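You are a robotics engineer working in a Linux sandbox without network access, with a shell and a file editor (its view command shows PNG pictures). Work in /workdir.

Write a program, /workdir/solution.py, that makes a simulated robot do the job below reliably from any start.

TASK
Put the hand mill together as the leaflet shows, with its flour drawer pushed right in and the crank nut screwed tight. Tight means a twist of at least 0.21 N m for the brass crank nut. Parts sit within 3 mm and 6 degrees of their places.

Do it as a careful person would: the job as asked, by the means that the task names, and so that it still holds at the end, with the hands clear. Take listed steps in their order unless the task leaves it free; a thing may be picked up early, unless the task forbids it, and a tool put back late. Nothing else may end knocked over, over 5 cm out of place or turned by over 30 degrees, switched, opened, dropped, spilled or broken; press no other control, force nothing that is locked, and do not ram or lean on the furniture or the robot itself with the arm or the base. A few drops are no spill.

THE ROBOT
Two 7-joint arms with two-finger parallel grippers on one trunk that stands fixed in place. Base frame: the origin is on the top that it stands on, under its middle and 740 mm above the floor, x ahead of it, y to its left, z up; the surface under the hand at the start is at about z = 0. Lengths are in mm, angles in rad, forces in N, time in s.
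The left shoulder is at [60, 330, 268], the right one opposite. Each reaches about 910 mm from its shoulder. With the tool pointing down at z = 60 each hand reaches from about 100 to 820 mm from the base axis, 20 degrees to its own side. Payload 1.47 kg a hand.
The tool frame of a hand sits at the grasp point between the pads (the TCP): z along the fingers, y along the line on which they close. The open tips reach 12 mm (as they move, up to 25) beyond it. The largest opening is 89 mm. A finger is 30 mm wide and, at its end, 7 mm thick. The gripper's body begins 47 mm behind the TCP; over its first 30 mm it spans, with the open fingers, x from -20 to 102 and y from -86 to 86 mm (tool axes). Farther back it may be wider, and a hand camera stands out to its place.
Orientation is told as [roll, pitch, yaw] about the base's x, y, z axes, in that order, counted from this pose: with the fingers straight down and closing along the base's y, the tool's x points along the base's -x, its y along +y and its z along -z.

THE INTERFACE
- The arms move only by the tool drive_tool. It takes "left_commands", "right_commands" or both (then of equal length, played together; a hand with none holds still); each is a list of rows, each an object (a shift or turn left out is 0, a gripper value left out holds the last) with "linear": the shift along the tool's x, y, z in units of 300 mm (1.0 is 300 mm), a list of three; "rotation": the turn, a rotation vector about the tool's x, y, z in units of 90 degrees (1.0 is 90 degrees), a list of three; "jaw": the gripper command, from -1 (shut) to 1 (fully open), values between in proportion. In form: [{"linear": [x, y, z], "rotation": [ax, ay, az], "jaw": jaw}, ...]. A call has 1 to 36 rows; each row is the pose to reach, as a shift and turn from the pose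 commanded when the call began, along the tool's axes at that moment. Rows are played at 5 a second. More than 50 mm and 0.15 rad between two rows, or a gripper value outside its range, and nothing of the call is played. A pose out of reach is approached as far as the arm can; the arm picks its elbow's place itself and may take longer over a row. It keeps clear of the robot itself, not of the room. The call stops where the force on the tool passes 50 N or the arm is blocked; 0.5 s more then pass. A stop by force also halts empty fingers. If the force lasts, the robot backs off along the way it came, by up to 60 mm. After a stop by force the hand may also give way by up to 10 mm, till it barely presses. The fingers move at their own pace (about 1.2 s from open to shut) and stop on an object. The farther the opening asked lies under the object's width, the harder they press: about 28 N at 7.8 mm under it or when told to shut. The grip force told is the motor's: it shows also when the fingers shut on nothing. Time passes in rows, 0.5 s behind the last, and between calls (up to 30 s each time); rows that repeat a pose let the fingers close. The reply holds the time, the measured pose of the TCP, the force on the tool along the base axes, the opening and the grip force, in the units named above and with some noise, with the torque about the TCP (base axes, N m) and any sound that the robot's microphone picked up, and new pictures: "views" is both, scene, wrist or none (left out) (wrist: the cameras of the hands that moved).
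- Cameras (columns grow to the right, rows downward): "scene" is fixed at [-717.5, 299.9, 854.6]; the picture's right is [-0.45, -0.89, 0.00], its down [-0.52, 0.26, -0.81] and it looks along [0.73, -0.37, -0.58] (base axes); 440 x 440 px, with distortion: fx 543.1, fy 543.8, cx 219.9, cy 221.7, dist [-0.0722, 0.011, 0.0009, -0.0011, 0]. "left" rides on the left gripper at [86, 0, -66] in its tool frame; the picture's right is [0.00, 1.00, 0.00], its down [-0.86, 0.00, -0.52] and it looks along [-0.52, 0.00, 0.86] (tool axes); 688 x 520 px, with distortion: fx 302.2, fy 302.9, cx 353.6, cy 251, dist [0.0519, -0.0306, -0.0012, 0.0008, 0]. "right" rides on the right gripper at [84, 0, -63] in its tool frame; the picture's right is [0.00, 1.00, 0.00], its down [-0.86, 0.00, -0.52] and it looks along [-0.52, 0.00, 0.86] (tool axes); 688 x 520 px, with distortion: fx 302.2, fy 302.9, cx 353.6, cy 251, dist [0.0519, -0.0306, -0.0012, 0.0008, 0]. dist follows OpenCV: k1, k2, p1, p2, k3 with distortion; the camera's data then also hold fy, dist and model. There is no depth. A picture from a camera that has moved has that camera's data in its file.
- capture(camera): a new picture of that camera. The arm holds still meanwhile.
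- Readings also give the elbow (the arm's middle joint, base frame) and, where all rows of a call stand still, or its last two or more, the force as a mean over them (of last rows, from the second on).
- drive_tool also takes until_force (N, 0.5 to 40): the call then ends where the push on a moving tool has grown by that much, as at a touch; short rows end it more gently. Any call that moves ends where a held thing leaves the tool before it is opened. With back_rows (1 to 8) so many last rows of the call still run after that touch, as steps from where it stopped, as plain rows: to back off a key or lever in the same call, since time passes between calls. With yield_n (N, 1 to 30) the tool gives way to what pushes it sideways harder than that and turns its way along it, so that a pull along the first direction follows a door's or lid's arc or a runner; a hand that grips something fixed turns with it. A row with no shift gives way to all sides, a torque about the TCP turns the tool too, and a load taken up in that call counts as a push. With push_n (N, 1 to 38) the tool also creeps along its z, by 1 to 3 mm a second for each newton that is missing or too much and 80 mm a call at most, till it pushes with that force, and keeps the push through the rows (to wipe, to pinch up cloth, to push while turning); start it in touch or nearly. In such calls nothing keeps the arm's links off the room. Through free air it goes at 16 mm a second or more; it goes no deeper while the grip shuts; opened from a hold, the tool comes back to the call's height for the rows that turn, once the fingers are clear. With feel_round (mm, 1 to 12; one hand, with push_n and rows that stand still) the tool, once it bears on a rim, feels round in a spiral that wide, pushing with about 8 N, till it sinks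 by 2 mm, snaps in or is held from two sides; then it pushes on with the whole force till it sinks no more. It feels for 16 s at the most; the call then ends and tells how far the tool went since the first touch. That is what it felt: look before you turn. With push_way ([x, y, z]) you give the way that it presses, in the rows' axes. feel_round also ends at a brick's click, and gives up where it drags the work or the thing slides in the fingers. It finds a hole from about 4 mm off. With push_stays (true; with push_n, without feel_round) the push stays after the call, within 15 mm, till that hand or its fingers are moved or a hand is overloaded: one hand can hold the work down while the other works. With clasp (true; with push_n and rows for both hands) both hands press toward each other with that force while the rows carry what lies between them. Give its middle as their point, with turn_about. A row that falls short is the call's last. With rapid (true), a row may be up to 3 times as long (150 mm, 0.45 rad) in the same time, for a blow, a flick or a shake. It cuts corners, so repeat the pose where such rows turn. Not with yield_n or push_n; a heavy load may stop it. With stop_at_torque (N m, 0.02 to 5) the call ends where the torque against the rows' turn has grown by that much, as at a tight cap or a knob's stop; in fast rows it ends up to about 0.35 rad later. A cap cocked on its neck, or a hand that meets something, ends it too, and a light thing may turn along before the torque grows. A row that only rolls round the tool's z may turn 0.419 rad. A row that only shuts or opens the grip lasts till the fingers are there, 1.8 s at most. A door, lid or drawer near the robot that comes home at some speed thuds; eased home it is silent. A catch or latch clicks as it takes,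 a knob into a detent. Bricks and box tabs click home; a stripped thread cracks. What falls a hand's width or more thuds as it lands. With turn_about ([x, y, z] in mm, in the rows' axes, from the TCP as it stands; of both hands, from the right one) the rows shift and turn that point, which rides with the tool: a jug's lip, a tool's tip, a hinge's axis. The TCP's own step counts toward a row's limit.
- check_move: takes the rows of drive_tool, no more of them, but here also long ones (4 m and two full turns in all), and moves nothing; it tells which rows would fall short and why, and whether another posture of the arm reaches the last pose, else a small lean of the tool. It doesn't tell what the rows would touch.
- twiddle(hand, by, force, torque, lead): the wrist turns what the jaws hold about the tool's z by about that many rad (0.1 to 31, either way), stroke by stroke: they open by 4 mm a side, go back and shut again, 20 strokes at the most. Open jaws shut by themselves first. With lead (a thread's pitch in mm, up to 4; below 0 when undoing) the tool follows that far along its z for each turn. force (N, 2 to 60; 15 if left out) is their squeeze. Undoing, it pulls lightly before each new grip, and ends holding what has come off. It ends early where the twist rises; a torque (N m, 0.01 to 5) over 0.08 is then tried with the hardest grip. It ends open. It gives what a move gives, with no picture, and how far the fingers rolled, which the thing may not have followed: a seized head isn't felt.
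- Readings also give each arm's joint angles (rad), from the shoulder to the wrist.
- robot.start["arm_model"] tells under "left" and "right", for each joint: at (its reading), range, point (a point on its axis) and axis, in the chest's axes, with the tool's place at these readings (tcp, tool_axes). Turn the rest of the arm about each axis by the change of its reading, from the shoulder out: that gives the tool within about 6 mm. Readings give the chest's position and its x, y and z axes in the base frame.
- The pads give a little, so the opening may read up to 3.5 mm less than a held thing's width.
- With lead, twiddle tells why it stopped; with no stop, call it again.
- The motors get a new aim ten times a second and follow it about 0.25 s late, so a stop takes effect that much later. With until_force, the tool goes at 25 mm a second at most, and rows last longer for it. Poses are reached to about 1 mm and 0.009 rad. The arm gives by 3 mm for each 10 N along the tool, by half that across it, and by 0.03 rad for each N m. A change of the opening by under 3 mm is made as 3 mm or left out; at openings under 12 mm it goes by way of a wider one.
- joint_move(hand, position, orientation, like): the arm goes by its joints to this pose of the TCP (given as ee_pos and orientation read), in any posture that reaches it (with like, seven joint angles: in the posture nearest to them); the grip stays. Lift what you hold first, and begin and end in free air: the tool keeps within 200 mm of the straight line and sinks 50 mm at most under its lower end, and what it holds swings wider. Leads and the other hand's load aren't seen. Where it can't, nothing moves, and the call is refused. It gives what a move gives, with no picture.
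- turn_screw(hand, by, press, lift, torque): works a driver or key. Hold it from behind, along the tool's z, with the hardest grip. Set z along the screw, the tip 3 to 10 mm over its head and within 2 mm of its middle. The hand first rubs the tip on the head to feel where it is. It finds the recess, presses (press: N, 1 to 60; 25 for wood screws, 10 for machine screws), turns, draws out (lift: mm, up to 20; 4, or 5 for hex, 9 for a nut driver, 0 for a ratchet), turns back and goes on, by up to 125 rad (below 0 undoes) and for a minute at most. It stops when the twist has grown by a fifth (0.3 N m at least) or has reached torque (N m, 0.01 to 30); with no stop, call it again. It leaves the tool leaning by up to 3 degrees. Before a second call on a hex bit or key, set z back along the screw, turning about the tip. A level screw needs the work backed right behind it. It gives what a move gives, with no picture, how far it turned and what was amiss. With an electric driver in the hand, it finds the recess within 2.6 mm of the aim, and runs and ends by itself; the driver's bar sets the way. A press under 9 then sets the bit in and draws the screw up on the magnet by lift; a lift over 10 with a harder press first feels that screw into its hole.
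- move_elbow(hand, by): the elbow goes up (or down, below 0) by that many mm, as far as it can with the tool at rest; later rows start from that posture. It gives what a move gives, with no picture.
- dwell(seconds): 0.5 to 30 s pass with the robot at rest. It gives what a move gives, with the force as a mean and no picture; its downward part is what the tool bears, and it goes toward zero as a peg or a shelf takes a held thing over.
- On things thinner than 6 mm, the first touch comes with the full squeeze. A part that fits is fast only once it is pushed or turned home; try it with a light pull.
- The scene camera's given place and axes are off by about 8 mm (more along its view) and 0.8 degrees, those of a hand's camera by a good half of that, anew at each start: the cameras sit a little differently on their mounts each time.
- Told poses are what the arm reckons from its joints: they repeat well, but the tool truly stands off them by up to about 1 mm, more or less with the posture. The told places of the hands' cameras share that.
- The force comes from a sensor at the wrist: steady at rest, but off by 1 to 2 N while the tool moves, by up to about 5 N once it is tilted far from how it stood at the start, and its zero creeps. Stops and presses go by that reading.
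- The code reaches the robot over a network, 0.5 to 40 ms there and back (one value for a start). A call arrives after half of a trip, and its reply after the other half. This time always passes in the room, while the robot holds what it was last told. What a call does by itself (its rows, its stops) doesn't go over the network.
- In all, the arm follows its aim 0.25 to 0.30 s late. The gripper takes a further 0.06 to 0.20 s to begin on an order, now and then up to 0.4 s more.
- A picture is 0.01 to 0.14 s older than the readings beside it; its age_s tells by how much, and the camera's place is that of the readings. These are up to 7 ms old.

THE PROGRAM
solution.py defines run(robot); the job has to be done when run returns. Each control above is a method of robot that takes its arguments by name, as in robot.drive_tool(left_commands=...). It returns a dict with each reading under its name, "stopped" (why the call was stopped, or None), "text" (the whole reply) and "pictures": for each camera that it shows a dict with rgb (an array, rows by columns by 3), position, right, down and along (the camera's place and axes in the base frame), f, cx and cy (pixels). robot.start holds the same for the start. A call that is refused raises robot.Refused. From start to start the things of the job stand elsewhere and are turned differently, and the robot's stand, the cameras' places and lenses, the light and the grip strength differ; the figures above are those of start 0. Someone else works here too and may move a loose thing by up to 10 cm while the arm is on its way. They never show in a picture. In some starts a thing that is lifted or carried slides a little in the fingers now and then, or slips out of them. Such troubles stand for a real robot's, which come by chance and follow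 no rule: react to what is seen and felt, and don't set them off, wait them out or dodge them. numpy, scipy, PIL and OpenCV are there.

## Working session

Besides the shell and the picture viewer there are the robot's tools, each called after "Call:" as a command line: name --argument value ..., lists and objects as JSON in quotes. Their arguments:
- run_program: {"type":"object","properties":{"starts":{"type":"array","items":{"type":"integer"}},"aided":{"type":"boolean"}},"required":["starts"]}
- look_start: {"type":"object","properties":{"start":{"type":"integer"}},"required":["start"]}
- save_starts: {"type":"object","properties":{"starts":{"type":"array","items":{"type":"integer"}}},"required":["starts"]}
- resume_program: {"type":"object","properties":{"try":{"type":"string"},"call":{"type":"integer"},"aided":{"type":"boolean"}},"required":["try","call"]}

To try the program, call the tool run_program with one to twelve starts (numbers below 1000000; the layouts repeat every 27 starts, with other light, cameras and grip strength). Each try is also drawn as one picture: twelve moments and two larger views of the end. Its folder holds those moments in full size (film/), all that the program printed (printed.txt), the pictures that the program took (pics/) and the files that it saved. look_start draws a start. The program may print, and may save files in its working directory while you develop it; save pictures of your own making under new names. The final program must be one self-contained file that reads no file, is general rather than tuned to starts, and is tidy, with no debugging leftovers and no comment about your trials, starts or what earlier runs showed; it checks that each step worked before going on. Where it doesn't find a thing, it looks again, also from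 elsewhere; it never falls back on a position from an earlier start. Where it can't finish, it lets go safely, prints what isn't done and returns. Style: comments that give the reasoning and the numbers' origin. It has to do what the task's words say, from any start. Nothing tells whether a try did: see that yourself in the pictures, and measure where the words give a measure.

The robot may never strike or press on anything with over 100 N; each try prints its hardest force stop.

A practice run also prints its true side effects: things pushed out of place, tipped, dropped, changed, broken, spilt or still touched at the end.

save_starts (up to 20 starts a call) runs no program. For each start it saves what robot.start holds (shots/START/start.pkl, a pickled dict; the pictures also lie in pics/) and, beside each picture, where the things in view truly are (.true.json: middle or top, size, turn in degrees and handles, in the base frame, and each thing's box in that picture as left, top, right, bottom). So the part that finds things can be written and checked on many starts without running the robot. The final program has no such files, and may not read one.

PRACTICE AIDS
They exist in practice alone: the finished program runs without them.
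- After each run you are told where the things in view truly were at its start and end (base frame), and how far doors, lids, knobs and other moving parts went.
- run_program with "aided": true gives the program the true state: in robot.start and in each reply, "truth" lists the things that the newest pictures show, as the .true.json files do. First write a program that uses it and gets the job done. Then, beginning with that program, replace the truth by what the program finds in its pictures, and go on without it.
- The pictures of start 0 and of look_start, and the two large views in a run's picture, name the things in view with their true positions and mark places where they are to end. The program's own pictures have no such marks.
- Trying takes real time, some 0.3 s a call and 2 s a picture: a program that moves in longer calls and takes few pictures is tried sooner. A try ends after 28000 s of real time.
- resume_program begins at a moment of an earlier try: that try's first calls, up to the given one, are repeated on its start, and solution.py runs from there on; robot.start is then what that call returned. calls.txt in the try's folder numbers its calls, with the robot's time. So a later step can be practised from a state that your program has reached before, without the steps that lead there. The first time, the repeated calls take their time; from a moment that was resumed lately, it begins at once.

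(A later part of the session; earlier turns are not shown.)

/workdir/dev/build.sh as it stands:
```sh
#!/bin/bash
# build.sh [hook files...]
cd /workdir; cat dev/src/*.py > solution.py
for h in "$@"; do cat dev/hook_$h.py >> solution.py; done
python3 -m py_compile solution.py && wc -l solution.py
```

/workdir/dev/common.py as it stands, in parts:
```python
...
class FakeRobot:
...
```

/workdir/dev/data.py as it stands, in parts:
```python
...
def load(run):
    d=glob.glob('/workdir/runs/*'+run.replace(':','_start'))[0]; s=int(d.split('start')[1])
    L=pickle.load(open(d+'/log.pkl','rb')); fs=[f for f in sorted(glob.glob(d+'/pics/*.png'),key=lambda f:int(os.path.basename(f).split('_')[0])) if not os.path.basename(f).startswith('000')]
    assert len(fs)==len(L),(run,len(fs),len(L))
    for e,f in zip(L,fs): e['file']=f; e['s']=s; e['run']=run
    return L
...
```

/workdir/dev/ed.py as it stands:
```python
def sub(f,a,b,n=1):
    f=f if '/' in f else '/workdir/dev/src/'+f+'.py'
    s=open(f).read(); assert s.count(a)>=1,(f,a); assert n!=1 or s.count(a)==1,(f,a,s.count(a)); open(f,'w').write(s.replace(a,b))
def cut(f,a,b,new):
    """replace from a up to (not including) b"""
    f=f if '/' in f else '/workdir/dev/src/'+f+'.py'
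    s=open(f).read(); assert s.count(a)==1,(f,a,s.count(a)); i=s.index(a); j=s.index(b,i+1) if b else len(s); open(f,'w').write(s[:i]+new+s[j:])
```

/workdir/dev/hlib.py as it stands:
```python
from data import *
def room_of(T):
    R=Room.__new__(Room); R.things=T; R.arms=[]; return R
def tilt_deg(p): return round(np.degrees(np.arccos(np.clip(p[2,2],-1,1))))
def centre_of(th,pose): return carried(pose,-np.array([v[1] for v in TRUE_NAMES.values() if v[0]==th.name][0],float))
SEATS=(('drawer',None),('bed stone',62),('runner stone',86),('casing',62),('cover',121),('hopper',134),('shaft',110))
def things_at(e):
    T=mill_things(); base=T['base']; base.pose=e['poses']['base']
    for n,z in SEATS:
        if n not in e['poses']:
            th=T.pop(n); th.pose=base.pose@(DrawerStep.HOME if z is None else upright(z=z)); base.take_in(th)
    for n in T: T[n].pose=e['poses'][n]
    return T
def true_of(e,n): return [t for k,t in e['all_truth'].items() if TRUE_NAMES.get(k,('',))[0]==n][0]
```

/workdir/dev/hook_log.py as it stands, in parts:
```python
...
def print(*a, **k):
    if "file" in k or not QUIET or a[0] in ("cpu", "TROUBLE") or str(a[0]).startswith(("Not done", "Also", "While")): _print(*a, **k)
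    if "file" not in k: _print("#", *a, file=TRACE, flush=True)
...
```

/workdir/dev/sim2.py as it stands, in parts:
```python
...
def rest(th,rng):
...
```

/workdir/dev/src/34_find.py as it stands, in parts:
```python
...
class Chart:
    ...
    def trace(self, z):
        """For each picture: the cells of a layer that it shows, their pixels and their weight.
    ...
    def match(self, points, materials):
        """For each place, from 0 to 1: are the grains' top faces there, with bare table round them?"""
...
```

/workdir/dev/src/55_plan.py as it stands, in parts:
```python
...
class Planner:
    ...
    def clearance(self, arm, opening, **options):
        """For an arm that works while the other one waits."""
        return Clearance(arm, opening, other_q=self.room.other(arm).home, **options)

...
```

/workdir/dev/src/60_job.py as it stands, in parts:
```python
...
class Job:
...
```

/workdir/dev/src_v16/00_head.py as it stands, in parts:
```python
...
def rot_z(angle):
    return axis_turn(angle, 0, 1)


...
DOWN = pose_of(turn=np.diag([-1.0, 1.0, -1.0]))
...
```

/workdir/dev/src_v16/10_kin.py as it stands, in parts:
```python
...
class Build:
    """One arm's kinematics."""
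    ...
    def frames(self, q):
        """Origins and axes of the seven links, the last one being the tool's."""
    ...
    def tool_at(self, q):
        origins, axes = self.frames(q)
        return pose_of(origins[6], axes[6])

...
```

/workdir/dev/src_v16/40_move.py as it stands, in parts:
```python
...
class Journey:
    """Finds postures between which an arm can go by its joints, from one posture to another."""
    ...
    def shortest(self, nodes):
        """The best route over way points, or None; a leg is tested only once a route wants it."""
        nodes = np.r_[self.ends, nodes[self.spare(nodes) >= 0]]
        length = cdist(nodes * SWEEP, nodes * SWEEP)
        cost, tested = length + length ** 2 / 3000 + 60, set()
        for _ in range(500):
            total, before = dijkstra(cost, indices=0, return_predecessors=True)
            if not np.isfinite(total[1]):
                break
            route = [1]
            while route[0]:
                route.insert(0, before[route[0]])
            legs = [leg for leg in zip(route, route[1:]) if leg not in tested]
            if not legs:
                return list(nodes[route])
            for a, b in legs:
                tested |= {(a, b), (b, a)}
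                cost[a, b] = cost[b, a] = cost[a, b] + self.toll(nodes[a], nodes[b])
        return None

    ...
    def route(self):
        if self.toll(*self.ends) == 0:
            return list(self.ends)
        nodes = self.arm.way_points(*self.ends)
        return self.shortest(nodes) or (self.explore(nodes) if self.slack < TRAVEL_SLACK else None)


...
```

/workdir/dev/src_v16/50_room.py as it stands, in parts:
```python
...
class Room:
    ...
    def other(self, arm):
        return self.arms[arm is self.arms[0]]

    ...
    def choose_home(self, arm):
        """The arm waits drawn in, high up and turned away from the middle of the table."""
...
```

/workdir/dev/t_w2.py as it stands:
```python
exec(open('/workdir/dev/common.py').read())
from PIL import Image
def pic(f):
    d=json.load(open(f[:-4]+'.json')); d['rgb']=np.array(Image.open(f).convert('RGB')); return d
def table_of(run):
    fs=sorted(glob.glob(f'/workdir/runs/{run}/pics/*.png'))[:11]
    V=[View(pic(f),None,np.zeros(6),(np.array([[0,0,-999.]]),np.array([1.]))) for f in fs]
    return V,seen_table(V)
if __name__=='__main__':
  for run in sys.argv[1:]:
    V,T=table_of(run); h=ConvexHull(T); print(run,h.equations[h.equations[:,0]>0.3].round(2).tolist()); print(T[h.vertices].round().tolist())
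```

```bash
cd /workdir; grep -B16 -A22 "arm met something" runs/061_start225/trace.txt | cut -c1-420; grep -h ODD runs/061_*/trace.txt | cut -c1-300; echo; grep "LEG left" runs/061_start252/trace.txt | tail -14 | cut -c1-200
```

```text
295 t=647.5 r _call4<play<straight<on_nut 8 {'until_force': 5.0} aim [ 285.  -263.2  267.1] off [0.  0.2 0.5] [-2. -2.  3.] F [-0.6  0.3  0.3] M [-0.05 -0.09  0.  ] w 44.5  
296 t=648.7 r _call4<play<grip<close_on_nut 1  aim [ 285.  -263.2  267.1] off [0.  0.1 0.4] [-2. -2.  3.] F [-0.3 -0.2  0.6] M [ 0.01 -0.02  0.  ] w 30.1  
297 t=654.4 r _call4<play<roll<turn_nut 21 {'stop_at_torque': 0.2} aim [ 285.  -263.2  267.1] off [-0.1  0.6 -0.1] [-2.  2. -4.] F [-0.4  0.1  0.3] M [ 0.   -0.06 -0.01] w 29.4  
298 t=656.4 r _call4<play<grip<off_nut 1  aim [ 285.  -263.2  267.1] off [-0.1  0.6  0. ] [-1.  0. -1.] F [-0.5  0.2  0.5] M [-0.06 -0.07 -0.02] w 44.2  
299 t=657.8 r _call4<play<straight<go 4  aim [ 285.  -263.2  312.1] off [-0.3  0.4 -0.3] [-1.  0. -1.] F [-0.1  0.2  0.8] M [-0.05  0.   -0.01] w 44.2  
300 t=659.3 r _call4<leg<<genexpr><try_travel 0  aim [ 283.6 -262.9  311.6] off [0.1 0.  0.1] [-1. -0.  1.] F [-0.3  0.1  0.8] M [-0.03 -0.04  0.  ] w 44.2  
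   LEG right [-0.7  -1.1   0.54  2.44  0.48  1.72  0.75] want [-0.02 -0.89  0.19  2.48  0.15  1.54  1.21] got [-0.03 -0.88  0.2   2.48  0.15  1.54  1.2 ]  
#   m check base 0.65 [-0.2  0.6 -0.3] [-0.  0. -0.]
#   m look_at_nut nut 0.98 [-1.5  0.3 -0.1] [-0. -0. -0.]
#   m find_crank_turn crank 0.85 [-0.4  0.2 -0.4] [ 0.    0.01 -0.02]
#   spy look_at_nut  -0.0
302 t=660.8 l _call4<play<grip<tighten 1  aim [-126.4  552.1  335. ] off [-0.7 -0.   0.3] [ 3. -1. -4.] F [ 0.3 -0.3  0.2] M [0.04 0.05 0.  ] w 0.0  
303 t=666.3 l _call4<leg<<genexpr><try_travel 0  aim [ 44.  563.3 658.1] off [-0.3  0.  -0.5] [-2.  3.  0.] F [-0.5  0.1 -0.3] M [ 0.03 -0.01 -0.07] w 0.0  
   LEG left [ 2.19 -0.65  0.05  2.3   0.04  1.49 -0.04] want [ 1.71 -1.19  0.09  2.14 -0.33  1.07  0.09] got [ 0.28 -0.83  0.06  1.58 -2.16 -1.51  2.22] ODD t: 666.3
304 t=669.3 l _call4<leg<leg<leg 0  aim [279.2 456.1 678.3] off [184.3  16.3  39.5] [-512.  378. -351.] F [-1.6  1.4 -1.7] M [ 0.02  0.02 -0.02] w 0.0 stopped (left hand): the force on the tool passed its limit at 50 N (the readings are from after the stop); the commanded pose is now the measured one {'stops so far': '1, the hardest at 50 N'}
   LEG left [ 0.28 -0.83  0.06  1.58 -2.16 -1.51  2.22] want [ 0.18 -0.81 -0.24  1.83 -2.26 -1.    1.77] got [-0.48 -0.93  0.14  1.92 -1.23 -0.76  1.04] ODD t: 669.3
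# While fitting the nut: the left arm met something on its way.
305 t=671.1 l _call4<play<grip<recover 1  aim [265.4 545.8 844.2] off [ 6.8 -9.   1.2] [ 12.   8. -14.] F [-7.2 13.5 -2.8] M [-0.01  0.   -0.08] w 64.3  {'stops so far': '1, the hardest at 50 N'}
306 t=673.5 l _call4<play<rise<recover 4 {'until_force': 15} aim [265.4 545.8 889.2] off [ 1.2 -1.4 -1.8] [-5. -1. -6.] F [-7.4  1.1 -4.9] M [ 0.05  0.13 -0.17] w 69.4  {'stops so far': '1, the hardest at 50 N'}
308 t=676.0 l _call4<leg<leg<<genexpr> 0  aim [218.2 555.9 938.2] off [-0.4  0.9  0.2] [ 2. -3. -2.] F [-0.3  0.2 -0.4] M [ 0.    0.03 -0.03] w 65.3  {'stops so far': '1, the hardest at 50 N'}
   LEG left [-0.45 -0.81  0.13  1.65 -1.41 -0.71  1.23] want [ 0.13 -0.82  0.17  1.72 -1.18 -0.1   0.98] got [ 0.13 -0.82  0.18  1.73 -1.14 -0.11  0.93]  
309 t=677.4 l _call4<leg<leg<<genexpr> 0  aim [200.9 581.8 882.4] off [ 0.7  0.4 -0.6] [ 3.  1. -2.] F [-0.2 -0.1 -0.7] M [ 0.01 -0.04  0.  ] w 65.3  {'stops so far': '1, the hardest at 50 N'}
   LEG left [ 0.13 -0.82  0.18  1.73 -1.14 -0.11  0.93] want [ 0.71 -0.84  0.22  1.79 -0.96  0.5   0.72] got [ 0.7  -0.84  0.22  1.79 -0.94  0.49  0.71]  
310 t=679.5 l _call4<leg<<genexpr><try_travel 0  aim [ -8.8 592.3 726. ] off [-0.2 -0.1  0.1] [ 5.  1. -2.] F [-0.6 -0.1 -0.4] M [ 0.06  0.   -0.07] w 65.3  {'stops so far': '1, the hardest at 50 N'}
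   LEG left [ 0.7  -0.84  0.22  1.79 -0.94  0.49  0.71] want [ 1.77 -1.    0.24  2.   -0.7   1.01  0.16] got [ 1.83 -0.98  0.22  2.   -0.75  1.04  0.19]  
311 t=681.1 l _call4<leg<<genexpr><try_travel 0  aim [-126.4  552.1  335. ] off [-0.9 -0.5  0.3] [-2.  0. -4.] F [-0.3  0.2  0.2] M [-0.02 -0.04  0.  ] w 65.3  {'stops so far': '1, the hardest at 50 N'}
   LEG left [ 1.83 -0.98  0.22  2.   -0.75  1.04  0.19] want [ 2.27 -0.64  0.    2.3   0.    1.49  0.  ] got [ 2.2  -0.65  0.05  2.3   0.03  1.48 -0.04]  
312 t=681.9 r _call4<play<grip<finish_nut 1  aim [ 283.6 -262.9  311.6] off [ 0.1  0.1 -0.1] [-1. -0.  1.] F [-0.5 -0.1  0.9] M [ 0.   -0.07 -0.01] w 44.2  {'stops so far': '1, the hardest at 50 N'}
313 t=684.1 r _call4<leg<<genexpr><try_travel 0  aim [ 283.7 -263.3  312.2] off [-0.3  0.   0.2] [-2. -2.  2.] F [-0.3  0.1  0.9] M [-0.02 -0.03  0.  ] w 44.2  {'stops so far': '1, the hardest at 50 N'}
   LEG right [-0.03 -0.89  0.2   2.48  0.15  1.54  1.2 ] want [-0.02 -0.88  0.19  2.48  0.15  1.54  0.  ] got [-0.01 -0.88  0.19  2.48  0.14  1.54  0.  ]  
#   m check base 0.95 [-0.  -0.7  0.2] [ 0. -0.  0.]
#   m look_at_nut nut 0.89 [ 0.6 -0.1  0.4] [ 0. -0. -0.]
#   m find_crank_turn crank 0.8 [-0.3  0.1 -0.1] [ 0.01 -0.    0.  ]
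#   spy look_at_nut  0.2
315 t=686.1 l _call4<play<grip<tighten 1  aim [-126.4  552.1  335. ] off [-0.6  0.2  0. ] [-0.  2.  0.] F [ 0.  -0.1  0.1] M [0.03 0.   0.  ] w 0.0  {'stops so far': '1, the hardest at 50 N'}
316 t=689.0 l _call4<leg<<genexpr><try_travel 0  aim [ 95.2 512.  317.5] off [-0.1  0.3 -0.1] [ 0. -2.  3.] F [ 0.1 -0.2  0. ] M [ 0.03  0.01 -0.01] w 0.0  {'stops so far': '1, the hardest at 50 N'}
   LEG left [ 2.2  -0.65  0.05  2.3   0.03  1.48 -0.04] want [ 1.49 -1.04 -0.06  2.54 -0.05  1.65 -0.25] got [ 1.45 -1.04 -0.04  2.54 -0.03  1.65 -0.27]  
317 t=690.4 l _call4<leg<<genexpr><try_travel 0  aim [183.8 409.2 405.4] off [-0.5 -0.3 -0.3] [ 4.  2. -1.] F [-0.3 -0.4  0. ] M [ 0.05 -0.05  0.  ] w 0.0  {'stops so far': '1, the hardest at 50 N'}
   LEG left [ 1.45 -1.04 -0.04  2.54 -0.03  1.65 -0.27] want [ 0.89 -1.05 -0.11  2.25 -0.1   1.93  0.25] got [ 0.9  -1.05 -0.11  2.26 -0.1   1.93  0.25]  
   LEG left [ 2.19 -0.65  0.05  2.3   0.04  1.49 -0.04] want [ 1.71 -1.19  0.09  2.14 -0.33  1.07  0.09] got [ 0.28 -0.83  0.06  1.58 -2.16 -1.51  2.22] ODD t: 666.3
   LEG left [ 0.28 -0.83  0.06  1.58 -2.16 -1.51  2.22] want [ 0.18 -0.81 -0.24  1.83 -2.26 -1.    1.77] got [-0.48 -0.93  0.14  1.92 -1.23 -0.76  1.04] ODD t: 669.3

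   LEG left [ 0.05 -1.04  0.38  2.27  0.35  1.84 -1.56] want [ 0.78 -1.16  0.6   2.29  0.58  1.89 -0.94] got [ 0.83 -1.14  0.59  2.29  0.56  1.87 -0.91]  
   LEG left [ 0.83 -1.14  0.59  2.29  0.56  1.87 -0.91] want [ 1.53 -0.9   0.3   2.29  0.29  1.69 -0.47] got [ 1.51 -0.91  0.31  2.29  0.29  1.69 -0.48]  
   LEG left [ 1.51 -0.91  0.31  2.29  0.29  1.69 -0.48] want [ 2.27 -0.64  0.    2.3   0.    1.48  0.  ] got [ 2.2  -0.64  0.04  2.3   0.03  1.49 -0.04]  
   LEG left [ 2.18 -0.65  0.05  2.3   0.04  1.48 -0.04] want [ 1.68 -0.87 -0.01  2.47 -0.    1.54  0.08] got [ 1.63 -0.87  0.02  2.47  0.02  1.54  0.05]  
   LEG left [ 1.63 -0.87  0.02  2.47  0.02  1.54  0.05] want [ 0.91 -1.11 -0.    2.43 -0.    1.82  0.1 ] got [ 0.92 -1.12 -0.01  2.44 -0.01  1.82  0.11]  
   LEG left [ 0.92 -1.12 -0.01  2.44 -0.01  1.82  0.11] want [ 0.14 -1.36  0.    2.4   0.    2.1   0.11] got [ 0.13 -1.36  0.    2.4   0.    2.1   0.11]  
   LEG left [ 0.13 -1.36  0.    2.4   0.    2.1   0.11] want [ 0.08 -1.2  -0.29  2.44 -0.65  1.7   0.2 ] got [ 0.04 -1.19 -0.28  2.43 -0.62  1.69  0.17]  
   LEG left [ 0.04 -1.19 -0.28  2.43 -0.62  1.69  0.17] want [ 0.02 -1.05 -0.57  2.48 -1.29  1.3   0.29] got [-0.02 -1.01 -0.56  2.47 -1.26  1.27  0.27]  
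   LEG left [-0.02 -1.01 -0.56  2.47 -1.26  1.27  0.27] want [-0.03 -0.89 -0.86  2.52 -1.94  0.9   0.37] got [-0.05 -0.88 -0.85  2.52 -1.94  0.89  0.38]  
   LEG left [-0.05 -0.88 -0.85  2.52 -1.94  0.89  0.38] want [-0.09 -0.74 -1.14  2.56 -2.59  0.51  0.46] got [-0.09 -0.74 -1.15  2.56 -2.59  0.51  0.46]  
   LEG left [-0.09 -0.74 -1.14  2.56 -2.59  0.51  0.46] want [ 0.23 -0.93 -0.77  2.42 -1.49  1.22  0.57] got [ 0.25 -0.95 -0.78  2.42 -1.5   1.24  0.57]  
   LEG left [ 0.25 -0.95 -0.78  2.42 -1.5   1.24  0.57] want [ 0.55 -1.12 -0.4   2.28 -0.38  1.93  0.69] got [ 0.51 -1.11 -0.38  2.28 -0.37  1.91  0.65]  
   LEG left [ 0.51 -1.11 -0.38  2.28 -0.37  1.91  0.65] want [ 1.22 -1.11  0.14  2.44  0.26  1.57  0.4 ] got [ 1.2  -1.11  0.15  2.44  0.27  1.58  0.39]  
   LEG left [ 1.2  -1.11  0.15  2.44  0.27  1.58  0.39] want [ 2.27 -0.64  0.    2.3   0.    1.48  0.  ] got [ 2.2  -0.64  0.05  2.3   0.03  1.48 -0.04]  
```

```bash
cd /workdir; cat > dev/t_odd.py <<'EOF'
import glob,re,numpy as np
n=0;hi=0
for f in sorted(glob.glob('/workdir/runs/0[2-6]*/trace.txt')):
    prev=None
    for l in open(f):
        m=re.match(r'(\d+) t=([\d.]+) (\w) (\S+) .*aim \[([^\]]*)\]',l)
        if not m: continue
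        c,t,a,ch,aim=int(m[1]),float(m[2]),m[3],m[4],np.array(m[5].split(),float)
        if 'leg' in ch.split('<')[:2]:
            n+=1; dt=t-prev[0] if prev else 0; chained=prev and 'leg' in prev[1].split('<')[:2] and prev[2]==a and prev[3]==c-1
            if aim[2]>540 or (chained and dt>4.2) or 'stopped' in l:
                hi+=1; print(f[14:26],c,a,aim.round(),round(dt,1),'chained' if chained else '', 'STOP' if 'stopped' in l else '')
        prev=(t,ch,a,c)
print(n,hi)
EOF
python3 dev/t_odd.py | awk '{printf "%s | ", $0} NR%2==0 {print ""}' | tail -70
```

```text
039_start121 913 l [-33. 336. 431.] 3.8 chained STOP | 039_start121 1045 l [385.  54. 601.] 14.3   | 
039_start122 85 l [378. 179.  70.] 3.7  STOP | 039_start122 91 l [ 309. -253.  110.] 1.0 chained STOP | 
039_start126 263 r [575. 120. 155.] 1.7  STOP | 040_start120 191 l [384. 222. 570.] 1.4 chained  | 
040_start120 192 l [181. 329. 663.] 2.8 chained  | 040_start120 321 l [328. 239. 568.] 1.4 chained  | 
040_start122 49 l [233. 213. 232.] 1.4 chained STOP | 040_start122 236 l [328.  -8. 496.] 7.0 chained  | 
040_start122 242 l [445. 254. 425.] 1.3 chained STOP | 040_start122 463 r [ 448. -440.  220.] 1.3 chained STOP | 
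040_start122 560 r [ 108. -140.  299.] 1.4 chained STOP | 040_start127 47 l [185. 535. 556.] 1.5 chained  | 
040_start128 172 l [516. 102. 595.] 4.3   | 040_start128 173 l [360. 252. 543.] 2.3 chained  | 
040_start131 187 l [ 198. -105.  130.] 1.8  STOP | 040_start131 318 r [ 473. -249.  293.] 1.3 chained STOP | 
040_start131 348 r [323.  80. 171.] 1.5 chained STOP | 040_start131 421 r [  -4. -320.  406.] 4.5 chained  | 
040_start132 60 l [-98. 402. 565.] 1.6 chained  | 040_start132 93 l [-32. 537. 574.] 3.3   | 
040_start132 94 l [116. 359. 724.] 2.3 chained  | 040_start132 95 l [324. 347. 784.] 2.4 chained  | 
040_start132 96 l [550. 160. 679.] 1.5 chained  | 042_start1/t 58 r [ 444. -274.  635.] 1.5 chained  | 
042_start1/t 59 r [ 122. -467.  783.] 1.9 chained  | 042_start1/t 60 r [  53. -617.  575.] 1.7 chained  | 
042_start2/t 279 l [110. 532. 571.] 1.5 chained  | 042_start4/t 73 l [ 89. 558. 631.] 1.3 chained  | 
042_start4/t 74 l [216. 315. 752.] 2.2 chained  | 042_start4/t 75 l [424. 262. 664.] 2.5 chained  | 
042_start4/t 441 l [136. 485. 544.] 3.0   | 042_start4/t 540 l [ 60. 514. 594.] 1.8 chained  | 
042_start5/t 256 l [243. 304. 663.] 5.3 chained  | 042_start5/t 257 l [234. 491. 803.] 1.6 chained  | 
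042_start5/t 258 l [104. 512. 994.] 1.7 chained  | 042_start5/t 259 l [ 35. 640. 883.] 2.1 chained  | 
042_start5/t 260 l [-183.  615.  576.] 2.7 chained  | 043_start1/t 58 r [ 444. -274.  635.] 1.5 chained  | 
043_start1/t 59 r [ 122. -466.  784.] 2.1 chained  | 043_start1/t 60 r [  53. -617.  575.] 1.5 chained  | 
043_start1/t 207 r [475. -62. 622.] 3.4   | 043_start1/t 208 r [ 281. -222.  853.] 1.5 chained  | 
043_start1/t 209 r [ 216. -507.  864.] 2.0 chained  | 043_start1/t 210 r [ -77. -524.  866.] 1.9 chained  | 
043_start1/t 211 r [-138. -615.  597.] 1.4 chained  | 043_start2/t 468 l [303. -21. 621.] 1.8 chained  | 
043_start3/t 53 l [548.  17. 563.] 6.9   | 043_start3/t 54 l [310. 155. 943.] 2.1 chained  | 
043_start3/t 55 l [292. 432. 811.] 1.5 chained  | 043_start3/t 56 l [ 70. 499. 642.] 2.3 chained  | 
043_start3/t 372 l [278. 219. 732.] 1.7 chained  | 043_start3/t 443 l [408. 142. 551.] 1.3 chained  | 
043_start3/t 484 l [432. 126. 598.] 2.0   | 043_start3/t 485 l [219. 134. 794.] 2.0 chained  | 
043_start3/t 486 l [317. 350. 596.] 1.9 chained  | 043_start3/t 631 l [352. 179. 676.] 2.4   | 
043_start3/t 632 l [281. 384. 540.] 1.2 chained  | 043_start3/t 761 l [178. 483. 564.] 1.3 chained  | 
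043_start3/t 762 l [193. 346. 757.] 1.5 chained  | 043_start3/t 763 l [430. 230. 606.] 1.4 chained  | 
043_start3/t 1020 l [156. 379. 595.] 1.8 chained  | 043_start3/t 1122 l [ 84. 575. 590.] 1.9   | 
043_start3/t 1397 l [300. 433. 578.] 2.1 chained  | 043_start3/t 1398 l [-24. 510. 693.] 2.1 chained  | 
043_start4/t 60 l [112. 556. 588.] 2.3 chained  | 043_start4/t 61 l [192. 314. 768.] 1.3 chained  | 
043_start4/t 62 l [501. 225. 664.] 2.5 chained  | 044_start4/t 60 l [ 90. 570. 617.] 2.1 chained  | 
044_start4/t 61 l [201. 312. 766.] 1.7 chained  | 044_start4/t 62 l [504. 220. 659.] 2.4 chained  | 
044_start4/t 429 l [358.  32. 646.] 2.1   | 044_start4/t 430 l [387.  96. 588.] 1.5 chained  | 
044_start5/t 18 l [261. 439. 568.] 28.2   | 044_start5/t 336 l [ 15. 586. 601.] 1.4 chained  | 
044_start5/t 337 l [181. 457. 687.] 1.3 chained  | 044_start6/t 44 l [339. 336. 595.] 1.5 chained  | 
044_start6/t 45 l [ 63. 503. 653.] 2.3 chained  | 044_start8/t 536 l [480. 144. 549.] 1.9   | 
044_start8/t 537 l [324. 312. 761.] 2.5 chained  | 044_start8/t 538 l [201. 522. 810.] 1.6 chained  | 
044_start8/t 539 l [-14. 530. 824.] 2.5 chained  | 044_start8/t 540 l [-99. 614. 557.] 1.7 chained  | 
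044_start9/t 52 l [542. -77. 599.] 6.4   | 044_start9/t 53 l [307. 154. 996.] 1.4 chained  | 
044_start9/t 54 l [285. 443. 834.] 2.5 chained  | 044_start9/t 55 l [ 40. 484. 635.] 1.8 chained  | 
045_start5/t 18 l [325. 341. 579.] 29.0   | 045_start5/t 19 l [213. 431. 881.] 2.0 chained  | 
045_start5/t 20 l [ 128.  472. 1005.] 1.4 chained  | 045_start5/t 21 l [ 127.  489. 1025.] 1.3 chained  | 
045_start5/t 22 l [ 42. 591. 915.] 1.5 chained  | 045_start5/t 23 l [-184.  512.  722.] 2.1 chained  | 
046_start140 155 r [149.  99. 121.] 1.8  STOP | 046_start140 165 l [298. 225. 497.] 4.6 chained  | 
046_start140 166 l [366. 103. 583.] 1.7 chained  | 046_start140 391 l [365. 250. 634.] 1.4 chained  | 
046_start140 392 l [ 63. 359. 757.] 1.7 chained  | 046_start140 393 l [ 26. 568. 574.] 2.2 chained  | 
046_start141 462 l [322. -54. 649.] 3.0   | 046_start142 228 l [414. 231. 700.] 1.2 chained  | 
046_start142 229 l [218. 267. 852.] 1.9 chained  | 046_start142 230 l [219. 470. 691.] 1.6 chained  | 
046_start143 50 l [177. 548. 592.] 1.6 chained  | 046_start143 149 r [392. 191. 162.] 1.9  STOP | 
046_start143 176 l [315. 384. 585.] 1.9 chained  | 046_start143 177 l [230. 480. 594.] 1.9 chained  | 
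046_start143 178 l [153. 519. 627.] 1.6 chained  | 046_start143 283 r [293. 113. 168.] 1.4 chained STOP | 
046_start143 374 r [ 584. -351.  146.] 2.5  STOP | 046_start143 532 l [504.  71. 621.] 2.4   | 
046_start143 533 l [386. 231. 830.] 1.6 chained  | 046_start143 534 l [162. 530. 756.] 1.5 chained  | 
046_start143 535 l [-152.  462.  620.] 1.5 chained  | 050_start144 269 l [-90. 608. 636.] 4.8   | 
050_start144 270 l [ 38. 544. 603.] 1.9 chained  | 050_start145 167 l [343. 178. 611.] 2.0 chained  | 
050_start145 168 l [309. 396. 612.] 2.3 chained  | 050_start145 169 l [161. 500. 602.] 1.6 chained  | 
050_start145 305 l [ -6. 545. 748.] 4.3   | 050_start145 306 l [227. 340. 584.] 2.1 chained  | 
050_start146 319 l [ 37. 551. 692.] 2.0   | 050_start146 320 l [159. 509. 761.] 2.2 chained  | 
050_start146 321 l [215. 396. 827.] 1.4 chained  | 050_start146 322 l [298. 310. 569.] 1.6 chained  | 
050_start146 366 l [ 59. 418. 561.] 1.7 chained  | 050_start146 367 l [ 36. 503. 589.] 1.5 chained  | 
050_start146 368 l [-126.  552.  585.] 2.4 chained  | 050_start147 43 l [432. 170. 375.] 1.3 chained STOP | 
050_start148 147 l [434. -52. 542.] 6.6   | 050_start148 149 l [113. 414. 588.] 2.2 chained  | 
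050_start148 492 l [-126.  552.  585.] 1.7 chained  | 061_start225 303 l [ 44. 563. 658.] 5.5   | 
061_start225 304 l [279. 456. 678.] 3.0 chained STOP | 061_start225 308 l [218. 556. 938.] 2.5   | 
061_start225 309 l [201. 582. 882.] 1.4 chained  | 061_start225 310 l [ -9. 592. 726.] 2.1 chained  | 
16570 262 | 
```

```bash
cd /workdir/dev; cat > t_odd2.py <<'EOF'
from hlib import *
import re
st=pickle.load(open('/workdir/shots/9/start.pkl','rb'))
A={h:Build(h,st) for h in('left','right')}
def rpy(a,q):
    turn=(a.tool_at(q)@DOWN)[:3,:3]; yaw=np.arctan2(turn[1,0],turn[0,0]); rest=rot_z(-yaw)@turn
    return np.array([np.arctan2(-rest[1,2],rest[1,1]),np.arctan2(-rest[2,0],rest[0,0]),yaw])
print(A['left'].low,A['left'].high)
for s in (225,252):
  for l in open(f'/workdir/runs/061_start{s}/trace.txt'):
    if 'LEG' in l:
        h=l.split()[1]; q0,w,g=[np.array(x.split(),float) for x in re.findall(r'\[([^\]]*)\]',l)[:3]]
        a=A[h]; r=rpy(a,w); tilt=np.arccos(-a.tool_at(w)[2,2])
        if 'ODD' in l or tilt>0.9 or np.abs(w-g).max()>0.1:
            q=np.linspace(q0,w,21); P=a.frames(q)[0][:,6]
            print(s,h,'ODD' if 'ODD' in l else '   ',P[-1].round(),'rpy',r,'tilt',round(tilt,2),'dq',np.abs(w-g).max().round(2),'stray',np.linalg.norm(P-np.linspace(P[0],P[-1],21),axis=1).max().round(),'want',w,'elbow',a.frames(w[None])[0][0,3].round())
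EOF
python3 t_odd2.py; grep -n "def postures" -A45 src/10_kin.py; grep -n "def strain" -A14 src/10_kin.py
```

```text
[-3.05 -2.02 -3.05 -0.05 -3.05 -1.66 -3.05] [3.05 2.06 3.05 3.16 3.05 3.11 3.05]
225 right     [ 504. -339.  198.] rpy [-0.13 -0.03  2.53] tilt 0.13 dq 0.16 stray 2.0 want [-0.36 -0.08  0.28  2.23  0.18  0.96  0.43] elbow [  90. -326.  564.]
225 right     [ 400. -140.  112.] rpy [-0.    0.    3.04] tilt 0.0 dq 0.13 stray 2.0 want [ 0.52 -0.08 -0.01  2.5  -0.    0.72  0.61] elbow [  85. -316.  564.]
225 right     [372. -13. 239.] rpy [-0.01 -0.   -2.75] tilt 0.01 dq 0.14 stray 2.0 want [ 0.8  -0.09 -0.01  2.11  0.01  1.12  0.39] elbow [  79. -312.  565.]
225 left ODD [ 46. 562. 660.] rpy [ 0.62  1.1  -1.07] tilt 1.19 dq 2.58 stray 59.0 want [ 1.71 -1.19  0.09  2.14 -0.33  1.07  0.09] elbow [ 90.  79. 426.]
225 left ODD [281. 456. 679.] rpy [ 1.43  1.07 -0.95] tilt 1.5 dq 1.03 stray 25.0 want [ 0.18 -0.81 -0.24  1.83 -2.26 -1.    1.77] elbow [-112.  286.  507.]
225 left     [220. 553. 940.] rpy [ 2.66  0.79 -0.17] tilt 2.25 dq 0.05 stray 15.0 want [ 0.13 -0.82  0.17  1.72 -1.18 -0.1   0.98] elbow [-118.  316.  506.]
225 left     [200. 581. 883.] rpy [ 2.61  1.17 -0.08] tilt 1.91 dq 0.02 stray 13.0 want [ 0.71 -0.84  0.22  1.79 -0.96  0.5   0.72] elbow [-87. 219. 502.]
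225 left     [-11. 589. 727.] rpy [ 1.31  0.94 -0.52] tilt 1.42 dq 0.06 stray 25.0 want [ 1.77 -1.    0.24  2.   -0.7   1.01  0.16] elbow [ 91. 113. 469.]
225 left     [327. -96. 376.] rpy [ 1.2   0.32 -2.95] tilt 1.22 dq 0.04 stray 15.0 want [ 0.15 -0.84 -0.88  2.5  -1.96  0.87  0.38] elbow [-128.  261.  489.]
225 left     [ 237. -134.  284.] rpy [ 1.27  0.   -2.78] tilt 1.27 dq 0.01 stray 14.0 want [-0.1  -0.77 -1.14  2.58 -2.57  0.52  0.42] elbow [-132.  301.  494.]
225 left     [ 284. -123.  394.] rpy [ 1.22  0.33 -3.06] tilt 1.24 dq 0.02 stray 16.0 want [ 0.05 -0.83 -0.85  2.47 -1.93  0.89  0.38] elbow [-131.  281.  491.]
225 left     [317. -17. 421.] rpy [0.81 0.45 2.96] tilt 0.9 dq 0.04 stray 15.0 want [ 0.2  -0.89 -0.57  2.37 -1.29  1.26  0.33] elbow [-130.  263.  487.]
252 right     [ 508. -411.  216.] rpy [ 0.1  -0.11 -2.57] tilt 0.15 dq 0.13 stray 2.0 want [-0.08 -0.02 -0.03  2.1  -0.17  1.09 -0.61] elbow [ 106. -335.  562.]
252 right     [ 441. -123.  167.] rpy [ 0.07 -0.03 -1.93] tilt 0.08 dq 0.11 stray 1.0 want [ 0.7  -0.06 -0.17  2.3  -0.11  0.88 -0.61] elbow [  92. -315.  564.]
252 left     [ 244. -130.  380.] rpy [ 1.2   0.34 -3.13] tilt 1.22 dq 0.02 stray 14.0 want [-0.03 -0.89 -0.86  2.52 -1.94  0.9   0.37] elbow [-147.  296.  479.]
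252 left     [ 240. -139.  286.] rpy [ 1.27  0.   -2.78] tilt 1.27 dq 0.01 stray 15.0 want [-0.09 -0.74 -1.14  2.56 -2.59  0.51  0.46] elbow [-125.  299.  499.]
252 left     [289. -73. 375.] rpy [0.76 0.58 2.76] tilt 0.92 dq 0.02 stray 47.0 want [ 0.23 -0.93 -0.77  2.42 -1.49  1.22  0.57] elbow [-138.  246.  473.]
92:    def postures(self, tool):
93-        """All postures that reach a pose, for a fine row of angles of the last joint.
94-
95-        That angle fixes the wrist; its distance from the shoulder fixes the elbow's angle; the
96-        forearm has to stand square to the sixth axis (two ways); the shoulder follows (two ways).
97-        """
98-        q7 = np.linspace(self.low[6], self.high[6], 161)
99-        link6 = tool[:3, :3] @ FLANGE_TO_TOOL @ rot_z(-q7)
100-        x6, z6 = link6[..., 0], link6[..., 2]
101-        span = tool[:3, 3] - link6 @ WRIST_TO_TCP - self.shoulder
102-        upper, fore = np.linalg.norm(UPPER_ARM), np.linalg.norm(FOREARM)
103-        bend = ((span ** 2).sum(1) - upper ** 2 - fore ** 2) / (2 * upper * fore)
104-        q4 = STRETCHED + np.arccos(np.clip(bend, -1, 1))
105-        span4 = rot_y(-q4) @ UPPER_ARM + FOREARM
106-        a, b = (span * z6).sum(1), -(span * x6).sum(1)
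107-        lean = span4[:, 2] / np.hypot(a, b)
108-        found = []
109-        for side in (1, -1):
110-            q6 = wrap(np.arctan2(b, a) + side * np.arccos(np.clip(lean, -1, 1)))
111-            cos6, sin6 = np.cos(q6)[:, None], np.sin(q6)[:, None]
112-            z4, x5 = z6 * cos6 - x6 * sin6, z6 * sin6 + x6 * cos6
113-            x4 = (span - span4[:, 2:] * z4) / span4[:, :1]
114-            y4 = np.cross(z4, x4)
115-            q5 = np.arctan2((x5 * y4).sum(1), (x5 * x4).sum(1))
116-            link3 = np.stack([x4, y4, z4], -1) @ rot_y(-q4)
117-            for flip in (1, -1):
118-                q = np.stack([np.arctan2(flip * link3[:, 1, 2], flip * link3[:, 0, 2]),
119-                              flip * np.arccos(np.clip(link3[:, 2, 2], -1, 1)),
120-                              np.arctan2(flip * link3[:, 2, 1], -flip * link3[:, 2, 0]),
121-                              q4, q5, q6, q7], -1)
122-                found.append(q[(np.abs(bend) < 1) & (np.abs(lean) < 1)])
123-        q = np.concatenate(found)
124-        return q[(self.room_to_limits(q).min(1) > 0.08) & (q[:, 3] > STRETCHED + 0.12)]
125-
126-    def posture_near(self, q, tool):
127-        """The posture in which a short straight move from q reaches a pose; q if none does."""
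128-        options = self.postures(tool)
129-        return options[cdist([q], options).argmin()] if len(options) else q
130-
131-    def room_to_limits(self, q):
132-        return np.minimum(q - self.low, self.high - q)
133-
134-    def strain(self, q):
135-        """How awkward postures are: joints near their ends, the elbow swung out of the upright
136-        plane, the wrist bent backward, or the arm near a posture where it loses a direction."""
137-        ends = (np.maximum(0.45 - self.room_to_limits(q), 0) ** 2).sum(-1)
134:    def strain(self, q):
135-        """How awkward postures are: joints near their ends, the elbow swung out of the upright
136-        plane, the wrist bent backward, or the arm near a posture where it loses a direction."""
137-        ends = (np.maximum(0.45 - self.room_to_limits(q), 0) ** 2).sum(-1)
138-        swung = 0.25 * q[..., 2] ** 2 + 0.15 * np.minimum(np.abs(q[..., 4]), 2) ** 2
139-        singular = (np.maximum(0.4 - np.abs(q[..., 5]), 0) ** 2
140-                    + np.maximum(STRETCHED + 0.5 - q[..., 3], 0) ** 2)
141-        return 20 * ends + swung + 15 * singular + 2.0 * (q[..., 5] < 0) + 0.02 * q[..., 6] ** 2
```

```bash
cd /workdir/dev; cat > e.py <<'EOF'
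from ed import *
sub('40_move','''        cost, tested = length + length ** 2 / 3000 + 60, set()
''','''        # To reach a high or tipped-up tool, joint_move may take a posture of its own and swing wide.
        places, axes = self.arm.frames(nodes)
        tilts = np.arccos(-axes[:, 6, 2, 2].clip(-1, 1))
        daring = 5 * (places[:, 6, 2] - 440).clip(0) + 1000 * (tilts - tilts[:2].max() - 0.4).clip(0)
        cost, tested = length + length ** 2 / 3000 + 60 + daring + daring[:, None], set()
''')
EOF
python3 e.py; cat > t_j.py <<'EOF'
from hlib import *
import re
from t_w2 import table_of
def scen(run,s):
    st=pickle.load(open(f'/workdir/shots/{s%27}/start.pkl','rb')); L=load(f'{run}:{s}')
    j=Job(FakeRobot(st)); R=j.room; R.unknown=[]
    V,T=table_of(f'{run}_start{s}'); h=ConvexHull(np.r_[T,R.been]).equations; R.walls=h[h[:,0]>0.3]
    for a in R.arms: R.choose_home(a)
    out=[];t0=time.process_time()
    for e in L:
        if e['where'] not in('pick','take_aim','look_at_nut','push_drawer') or e['load']: continue
        R.things.clear(); R.things.update(things_at(e))
        arm=[a for a in R.arms if a.name==e['arm']][0]; o=R.other(arm); o.q=e['q'][o.name]; arm.q=arm.home; arm.opening=e['opening'][arm.name]
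        if e['where']=='look_at_nut':
            if np.abs(e['q'][o.name]-o.home).max()<0.5: continue
            arm.q=e['q'][arm.name]; arm,o=o,arm; arm.q=arm.home; arm.opening=0
        r=next(filter(None,(Journey(arm.clearance(),arm.q,e['q'][arm.name],k).route() for k in(15,6))),None)
        if r:
            q=np.concatenate([np.linspace(a,b,9) for a,b in zip(r,r[1:])]); out.append(f"{len(r)}:{arm.frames(q)[0][:,6,2].max():.0f}")
        else: out.append('NONE')
    print(s,*out,round(time.process_time()-t0,1))
for s in (144,145,146,148): scen('050',s)
EOF
(SRC=src_v16 python3 t_j.py > /tmp/a.txt 2>&1 &) ; python3 t_j.py; sleep 3; cat /tmp/a.txt
```

```text
144 5:424 4:431 5:412 2:335 2:335 2:335 2:335 2:335 2:358 2:335 2:338 5:375 5:426 5:432 5.8
145 2:335 2:335 2:335 2:335 2:335 3:335 4:413 2:335 2:339 5:354 2:335 5:435 4:383 5:375 5:425 6.9
146 5:479 4:454 5:516 5:427 2:335 5:448 5:614 2:335 2:335 3:335 2:335 5:449 5:404 12.4
148 5:421 5:406 4:357 5:433 5:429 4:335 2:335 2:335 3:335 4:335 2:335 2:335 6:435 2:335 5:802 5:445 7:432 20.9
144 5:424 4:420 5:380 2:335 2:335 2:335 2:335 2:335 2:358 2:335 2:338 5:471 6:428 5:395 7.4
145 2:335 2:335 2:335 2:335 2:335 3:335 4:413 2:335 2:339 5:354 2:335 5:690 6:807 5:489 5:425 7.2
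146 5:479 4:454 5:459 6:389 2:335 5:488 5:383 2:335 2:335 3:335 2:335 5:429 5:335 17.0
148 5:421 5:406 4:357 5:433 5:429 4:335 2:335 2:335 3:335 4:335 2:335 2:335 6:435 2:335 4:585 6:758 6:413 18.6
```

```bash
cd /workdir/dev; ./build.sh; cp ../solution.py final_b.py; diff final_a.py final_b.py; rm -rf src_v17; cp -r src src_v17
```

```text
3029 solution.py
1240c1240,1244
<         cost, tested = length + length ** 2 / 3000 + 60, set()
---
>         # To reach a high or tipped-up tool, joint_move may take a posture of its own and swing wide.
>         places, axes = self.arm.frames(nodes)
>         tilts = np.arccos(-axes[:, 6, 2, 2].clip(-1, 1))
>         daring = 5 * (places[:, 6, 2] - 440).clip(0) + 1000 * (tilts - tilts[:2].max() - 0.4).clip(0)
>         cost, tested = length + length ** 2 / 3000 + 60 + daring + daring[:, None], set()
```

Call:
run_program --starts '[230,235,240,245,250,255]'

```text
start 230: the program ran to its end; ended at 804 s after 451 calls; force stops 0; side effects: none; picture: runs/062_start230/film.png
truly, at the start (base frame, mm): hand mill base middle [88.0, -135.0, 49.0], turned -91.0 degrees; flour drawer middle [266.0, -129.0, 20.0], turned -26.0 degrees; grey bed stone middle [308.0, -261.0, 12.0], turned 58.0 degrees; beige runner stone middle [221.0, -540.0, 20.0], turned 108.0 degrees; stone casing middle [433.0, -303.0, 33.0], turned -70.0 degrees; mill cover middle [393.0, -93.0, 14.0], turned 116.0 degrees; blue hopper middle [175.0, -423.0, 30.0], turned 107.0 degrees; drive shaft middle [419.0, -592.0, 80.0], turned -78.0 degrees; mill crank middle [252.0, 63.0, 23.0], turned 121.0 degrees; brass crank nut middle [393.0, -450.0, 9.0], turned -143.0 degrees; mill leaflet middle [626.0, -207.0, 133.0], turned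 -89.0 degrees; shaft holder middle [419.0, -592.0, 20.0], turned -78.0 degrees
truly, at the end (base frame, mm): hand mill base middle [88.0, -135.0, 49.0], turned -91.0 degrees; flour drawer middle [58.0, -136.0, 35.0], turned -91.0 degrees; grey bed stone middle [108.0, -135.0, 74.0], turned 86.0 degrees; beige runner stone middle [107.0, -135.0, 106.0], turned 95.0 degrees; stone casing middle [107.0, -135.0, 95.0], turned 42.0 degrees; mill cover middle [107.0, -135.0, 135.0], turned 47.0 degrees; blue hopper middle [107.0, -135.0, 164.0], turned 153.0 degrees; drive shaft middle [107.0, -135.0, 182.0], turned -179.0 degrees; mill crank middle [108.0, -139.0, 251.0], turned -88.0 degrees; brass crank nut middle [107.0, -135.0, 248.0], turned -21.0 degrees
While fitting the drawer: the drawer is not right in.
Done: all parts are in place, and the nut bore a twist of 0.34 N m.

start 235: the program ran to its end; ended at 827 s after 431 calls; force stops 0; side effects: none; picture: runs/062_start235/film.png
truly, at the start (base frame, mm): hand mill base middle [366.0, -189.0, 49.0], turned -49.0 degrees; flour drawer middle [142.0, -232.0, 20.0], turned -45.0 degrees; grey bed stone middle [392.0, -399.0, 12.0], turned 134.0 degrees; beige runner stone middle [457.0, -333.0, 20.0], turned -145.0 degrees; stone casing middle [275.0, -2.0, 33.0], turned -93.0 degrees; mill cover middle [101.0, 140.0, 14.0], turned 12.0 degrees; blue hopper middle [547.0, -247.0, 30.0], turned 155.0 degrees; drive shaft middle [722.0, -302.0, 80.0], turned -70.0 degrees; mill crank middle [224.0, 112.0, 23.0], turned -147.0 degrees; brass crank nut middle [607.0, -393.0, 9.0], turned 174.0 degrees; mill leaflet middle [587.0, 24.0, 133.0], turned -44.0 degrees
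truly, at the end (base frame, mm): hand mill base middle [366.0, -189.0, 49.0], turned -49.0 degrees; flour drawer middle [343.0, -208.0, 35.0], turned -49.0 degrees; grey bed stone middle [381.0, -176.0, 74.0], turned 132.0 degrees; beige runner stone middle [381.0, -175.0, 106.0], turned 45.0 degrees; stone casing middle [381.0, -175.0, 95.0], turned -121.0 degrees; mill cover middle [381.0, -176.0, 135.0], turned -37.0 degrees; blue hopper middle [381.0, -175.0, 164.0], turned 176.0 degrees; drive shaft middle [381.0, -175.0, 182.0], turned 41.0 degrees; mill crank middle [383.0, -179.0, 251.0], turned -48.0 degrees; brass crank nut middle [381.0, -175.0, 248.0], turned -162.0 degrees
Done: all parts are in place, and the nut bore a twist of 0.33 N m.

start 240: the program ran to its end; ended at 836 s after 438 calls; force stops 0; side effects: none; picture: runs/062_start240/film.png
truly, at the start (base frame, mm): hand mill base middle [429.0, -153.0, 49.0], turned 79.0 degrees; flour drawer middle [210.0, -76.0, 20.0], turned -128.0 degrees; grey bed stone middle [444.0, -475.0, 12.0], turned 137.0 degrees; beige runner stone middle [272.0, -349.0, 20.0], turned 152.0 degrees; stone casing middle [335.0, 24.0, 33.0], turned -155.0 degrees; mill cover middle [122.0, 154.0, 14.0], turned -123.0 degrees; blue hopper middle [652.0, -243.0, 30.0], turned 44.0 degrees; drive shaft middle [718.0, -339.0, 80.0], turned -68.0 degrees; mill crank middle [294.0, 175.0, 23.0], turned 28.0 degrees; brass crank nut middle [514.0, -299.0, 9.0], turned -86.0 degrees; mill leaflet middle [619.0, 44.0, 133.0], turned -45.0 degrees
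truly, at the end (base frame, mm): hand mill base middle [429.0, -153.0, 49.0], turned 79.0 degrees; flour drawer middle [458.0, -158.0, 35.0], turned 79.0 degrees; grey bed stone middle [409.0, -149.0, 74.0], turned 168.0 degrees; beige runner stone middle [409.0, -149.0, 106.0], turned 173.0 degrees; stone casing middle [409.0, -149.0, 95.0], turned -143.0 degrees; mill cover middle [408.0, -149.0, 135.0], turned 7.0 degrees; mill crank middle [410.0, -145.0, 251.0], turned 81.0 degrees
While fitting the drawer: the drawer is not right in.
Done: all parts are in place, and the nut bore a twist of 0.36 N m.

start 245: the program ran to its end; ended at 756 s after 414 calls; force stops 0; side effects: none; picture: runs/062_start245/film.png
truly, at the start (base frame, mm): hand mill base middle [291.0, -352.0, 49.0], turned -21.0 degrees; flour drawer middle [332.0, -118.0, 20.0], turned 40.0 degrees; grey bed stone middle [522.0, -375.0, 12.0], turned 47.0 degrees; beige runner stone middle [429.0, -99.0, 20.0], turned 130.0 degrees; stone casing middle [381.0, 11.0, 33.0], turned -62.0 degrees; mill cover middle [137.0, -67.0, 14.0], turned -28.0 degrees; blue hopper middle [482.0, -252.0, 30.0], turned 116.0 degrees; drive shaft middle [649.0, -240.0, 80.0], turned -22.0 degrees; mill crank middle [360.0, 200.0, 23.0], turned -88.0 degrees; brass crank nut middle [637.0, -358.0, 9.0], turned -39.0 degrees; mill leaflet middle [674.0, -21.0, 133.0], turned -47.0 degrees; shaft holder middle [649.0, -240.0, 20.0], turned -22.0 degrees
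truly, at the end (base frame, mm): hand mill base middle [291.0, -352.0, 49.0], turned -21.0 degrees; flour drawer middle [281.0, -380.0, 35.0], turned -21.0 degrees; grey bed stone middle [298.0, -333.0, 74.0], turned 158.0 degrees; beige runner stone middle [298.0, -334.0, 106.0], turned -109.0 degrees; stone casing middle [298.0, -333.0, 95.0], turned -14.0 degrees; mill cover middle [298.0, -333.0, 135.0], turned -160.0 degrees; blue hopper middle [298.0, -333.0, 164.0], turned 79.0 degrees; drive shaft middle [298.0, -334.0, 182.0], turned 159.0 degrees; mill crank middle [302.0, -335.0, 251.0], turned -19.0 degrees; brass crank nut middle [298.0, -334.0, 248.0], turned 4.0 degrees
While fitting the drawer: the fingers did not get round the drawer.
Done: all parts are in place, and the nut bore a twist of 0.35 N m.

start 250: the program ran to its end; ended at 869 s after 472 calls; force stops 0; side effects: none; picture: runs/062_start250/film.png
truly, at the start (base frame, mm): hand mill base middle [276.0, -149.0, 49.0], turned -31.0 degrees; flour drawer middle [85.0, -83.0, 20.0], turned 108.0 degrees; grey bed stone middle [412.0, -31.0, 12.0], turned 80.0 degrees; beige runner stone middle [384.0, -277.0, 20.0], turned -149.0 degrees; stone casing middle [265.0, 78.0, 33.0], turned -36.0 degrees; mill cover middle [106.0, 116.0, 14.0], turned -11.0 degrees; blue hopper middle [511.0, -124.0, 30.0], turned -144.0 degrees; drive shaft middle [591.0, -355.0, 80.0], turned -74.0 degrees; mill crank middle [279.0, 253.0, 23.0], turned 61.0 degrees; brass crank nut middle [486.0, -276.0, 9.0], turned 56.0 degrees; mill leaflet middle [554.0, 84.0, 133.0], turned -49.0 degrees; shaft holder middle [591.0, -355.0, 20.0], turned -74.0 degrees
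truly, at the end (base frame, mm): hand mill base middle [276.0, -149.0, 49.0], turned -31.0 degrees; flour drawer middle [261.0, -175.0, 35.0], turned -31.0 degrees; beige runner stone middle [285.0, -131.0, 106.0], turned -117.0 degrees; stone casing middle [286.0, -131.0, 95.0], turned -44.0 degrees; mill cover middle [286.0, -130.0, 135.0], turned -108.0 degrees; blue hopper middle [285.0, -131.0, 164.0], turned -175.0 degrees; drive shaft middle [286.0, -131.0, 182.0], turned -31.0 degrees; mill crank middle [289.0, -132.0, 251.0], turned -30.0 degrees; brass crank nut middle [286.0, -131.0, 248.0], turned -48.0 degrees
While fitting the drawer: the drawer is not right in.
Done: all parts are in place, and the nut bore a twist of 0.34 N m.

start 255: the program ran to its end; ended at 1105 s after 608 calls; force stops 0; side effects: none; picture: runs/062_start255/film.png
truly, at the start (base frame, mm): hand mill base middle [364.0, -52.0, 49.0], turned -144.0 degrees; flour drawer middle [194.0, -131.0, 20.0], turned 15.0 degrees; grey bed stone middle [305.0, -191.0, 12.0], turned -124.0 degrees; beige runner stone middle [475.0, -261.0, 20.0], turned 15.0 degrees; stone casing middle [240.0, 123.0, 33.0], turned -161.0 degrees; mill cover middle [74.0, 104.0, 14.0], turned -114.0 degrees; blue hopper middle [206.0, -292.0, 30.0], turned 47.0 degrees; drive shaft middle [663.0, -242.0, 80.0], turned -14.0 degrees; mill crank middle [296.0, 323.0, 23.0], turned 53.0 degrees; brass crank nut middle [398.0, -219.0, 9.0], turned 125.0 degrees; mill leaflet middle [555.0, 63.0, 133.0], turned -41.0 degrees
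truly, at the end (base frame, mm): hand mill base middle [364.0, -52.0, 49.0], turned -144.0 degrees; flour drawer middle [345.0, -29.0, 35.0], turned -144.0 degrees; beige runner stone middle [376.0, -69.0, 106.0], turned 39.0 degrees; stone casing middle [375.0, -68.0, 95.0], turned 167.0 degrees; mill cover middle [376.0, -68.0, 135.0], turned -168.0 degrees; blue hopper middle [376.0, -69.0, 164.0], turned -29.0 degrees; drive shaft middle [376.0, -69.0, 182.0], turned 35.0 degrees; mill crank middle [372.0, -72.0, 251.0], turned -142.0 degrees; brass crank nut middle [376.0, -69.0, 248.0], turned -165.0 degrees
While fitting the bed stone: the bed stone slipped out of the fingers.
While fitting the crank: the crank slipped out of the fingers.
While fitting the crank: the crank slipped out of the fingers.
While fitting the nut: the nut slipped out of the fingers.
Done: all parts are in place, and the nut bore a twist of 0.32 N m.
```

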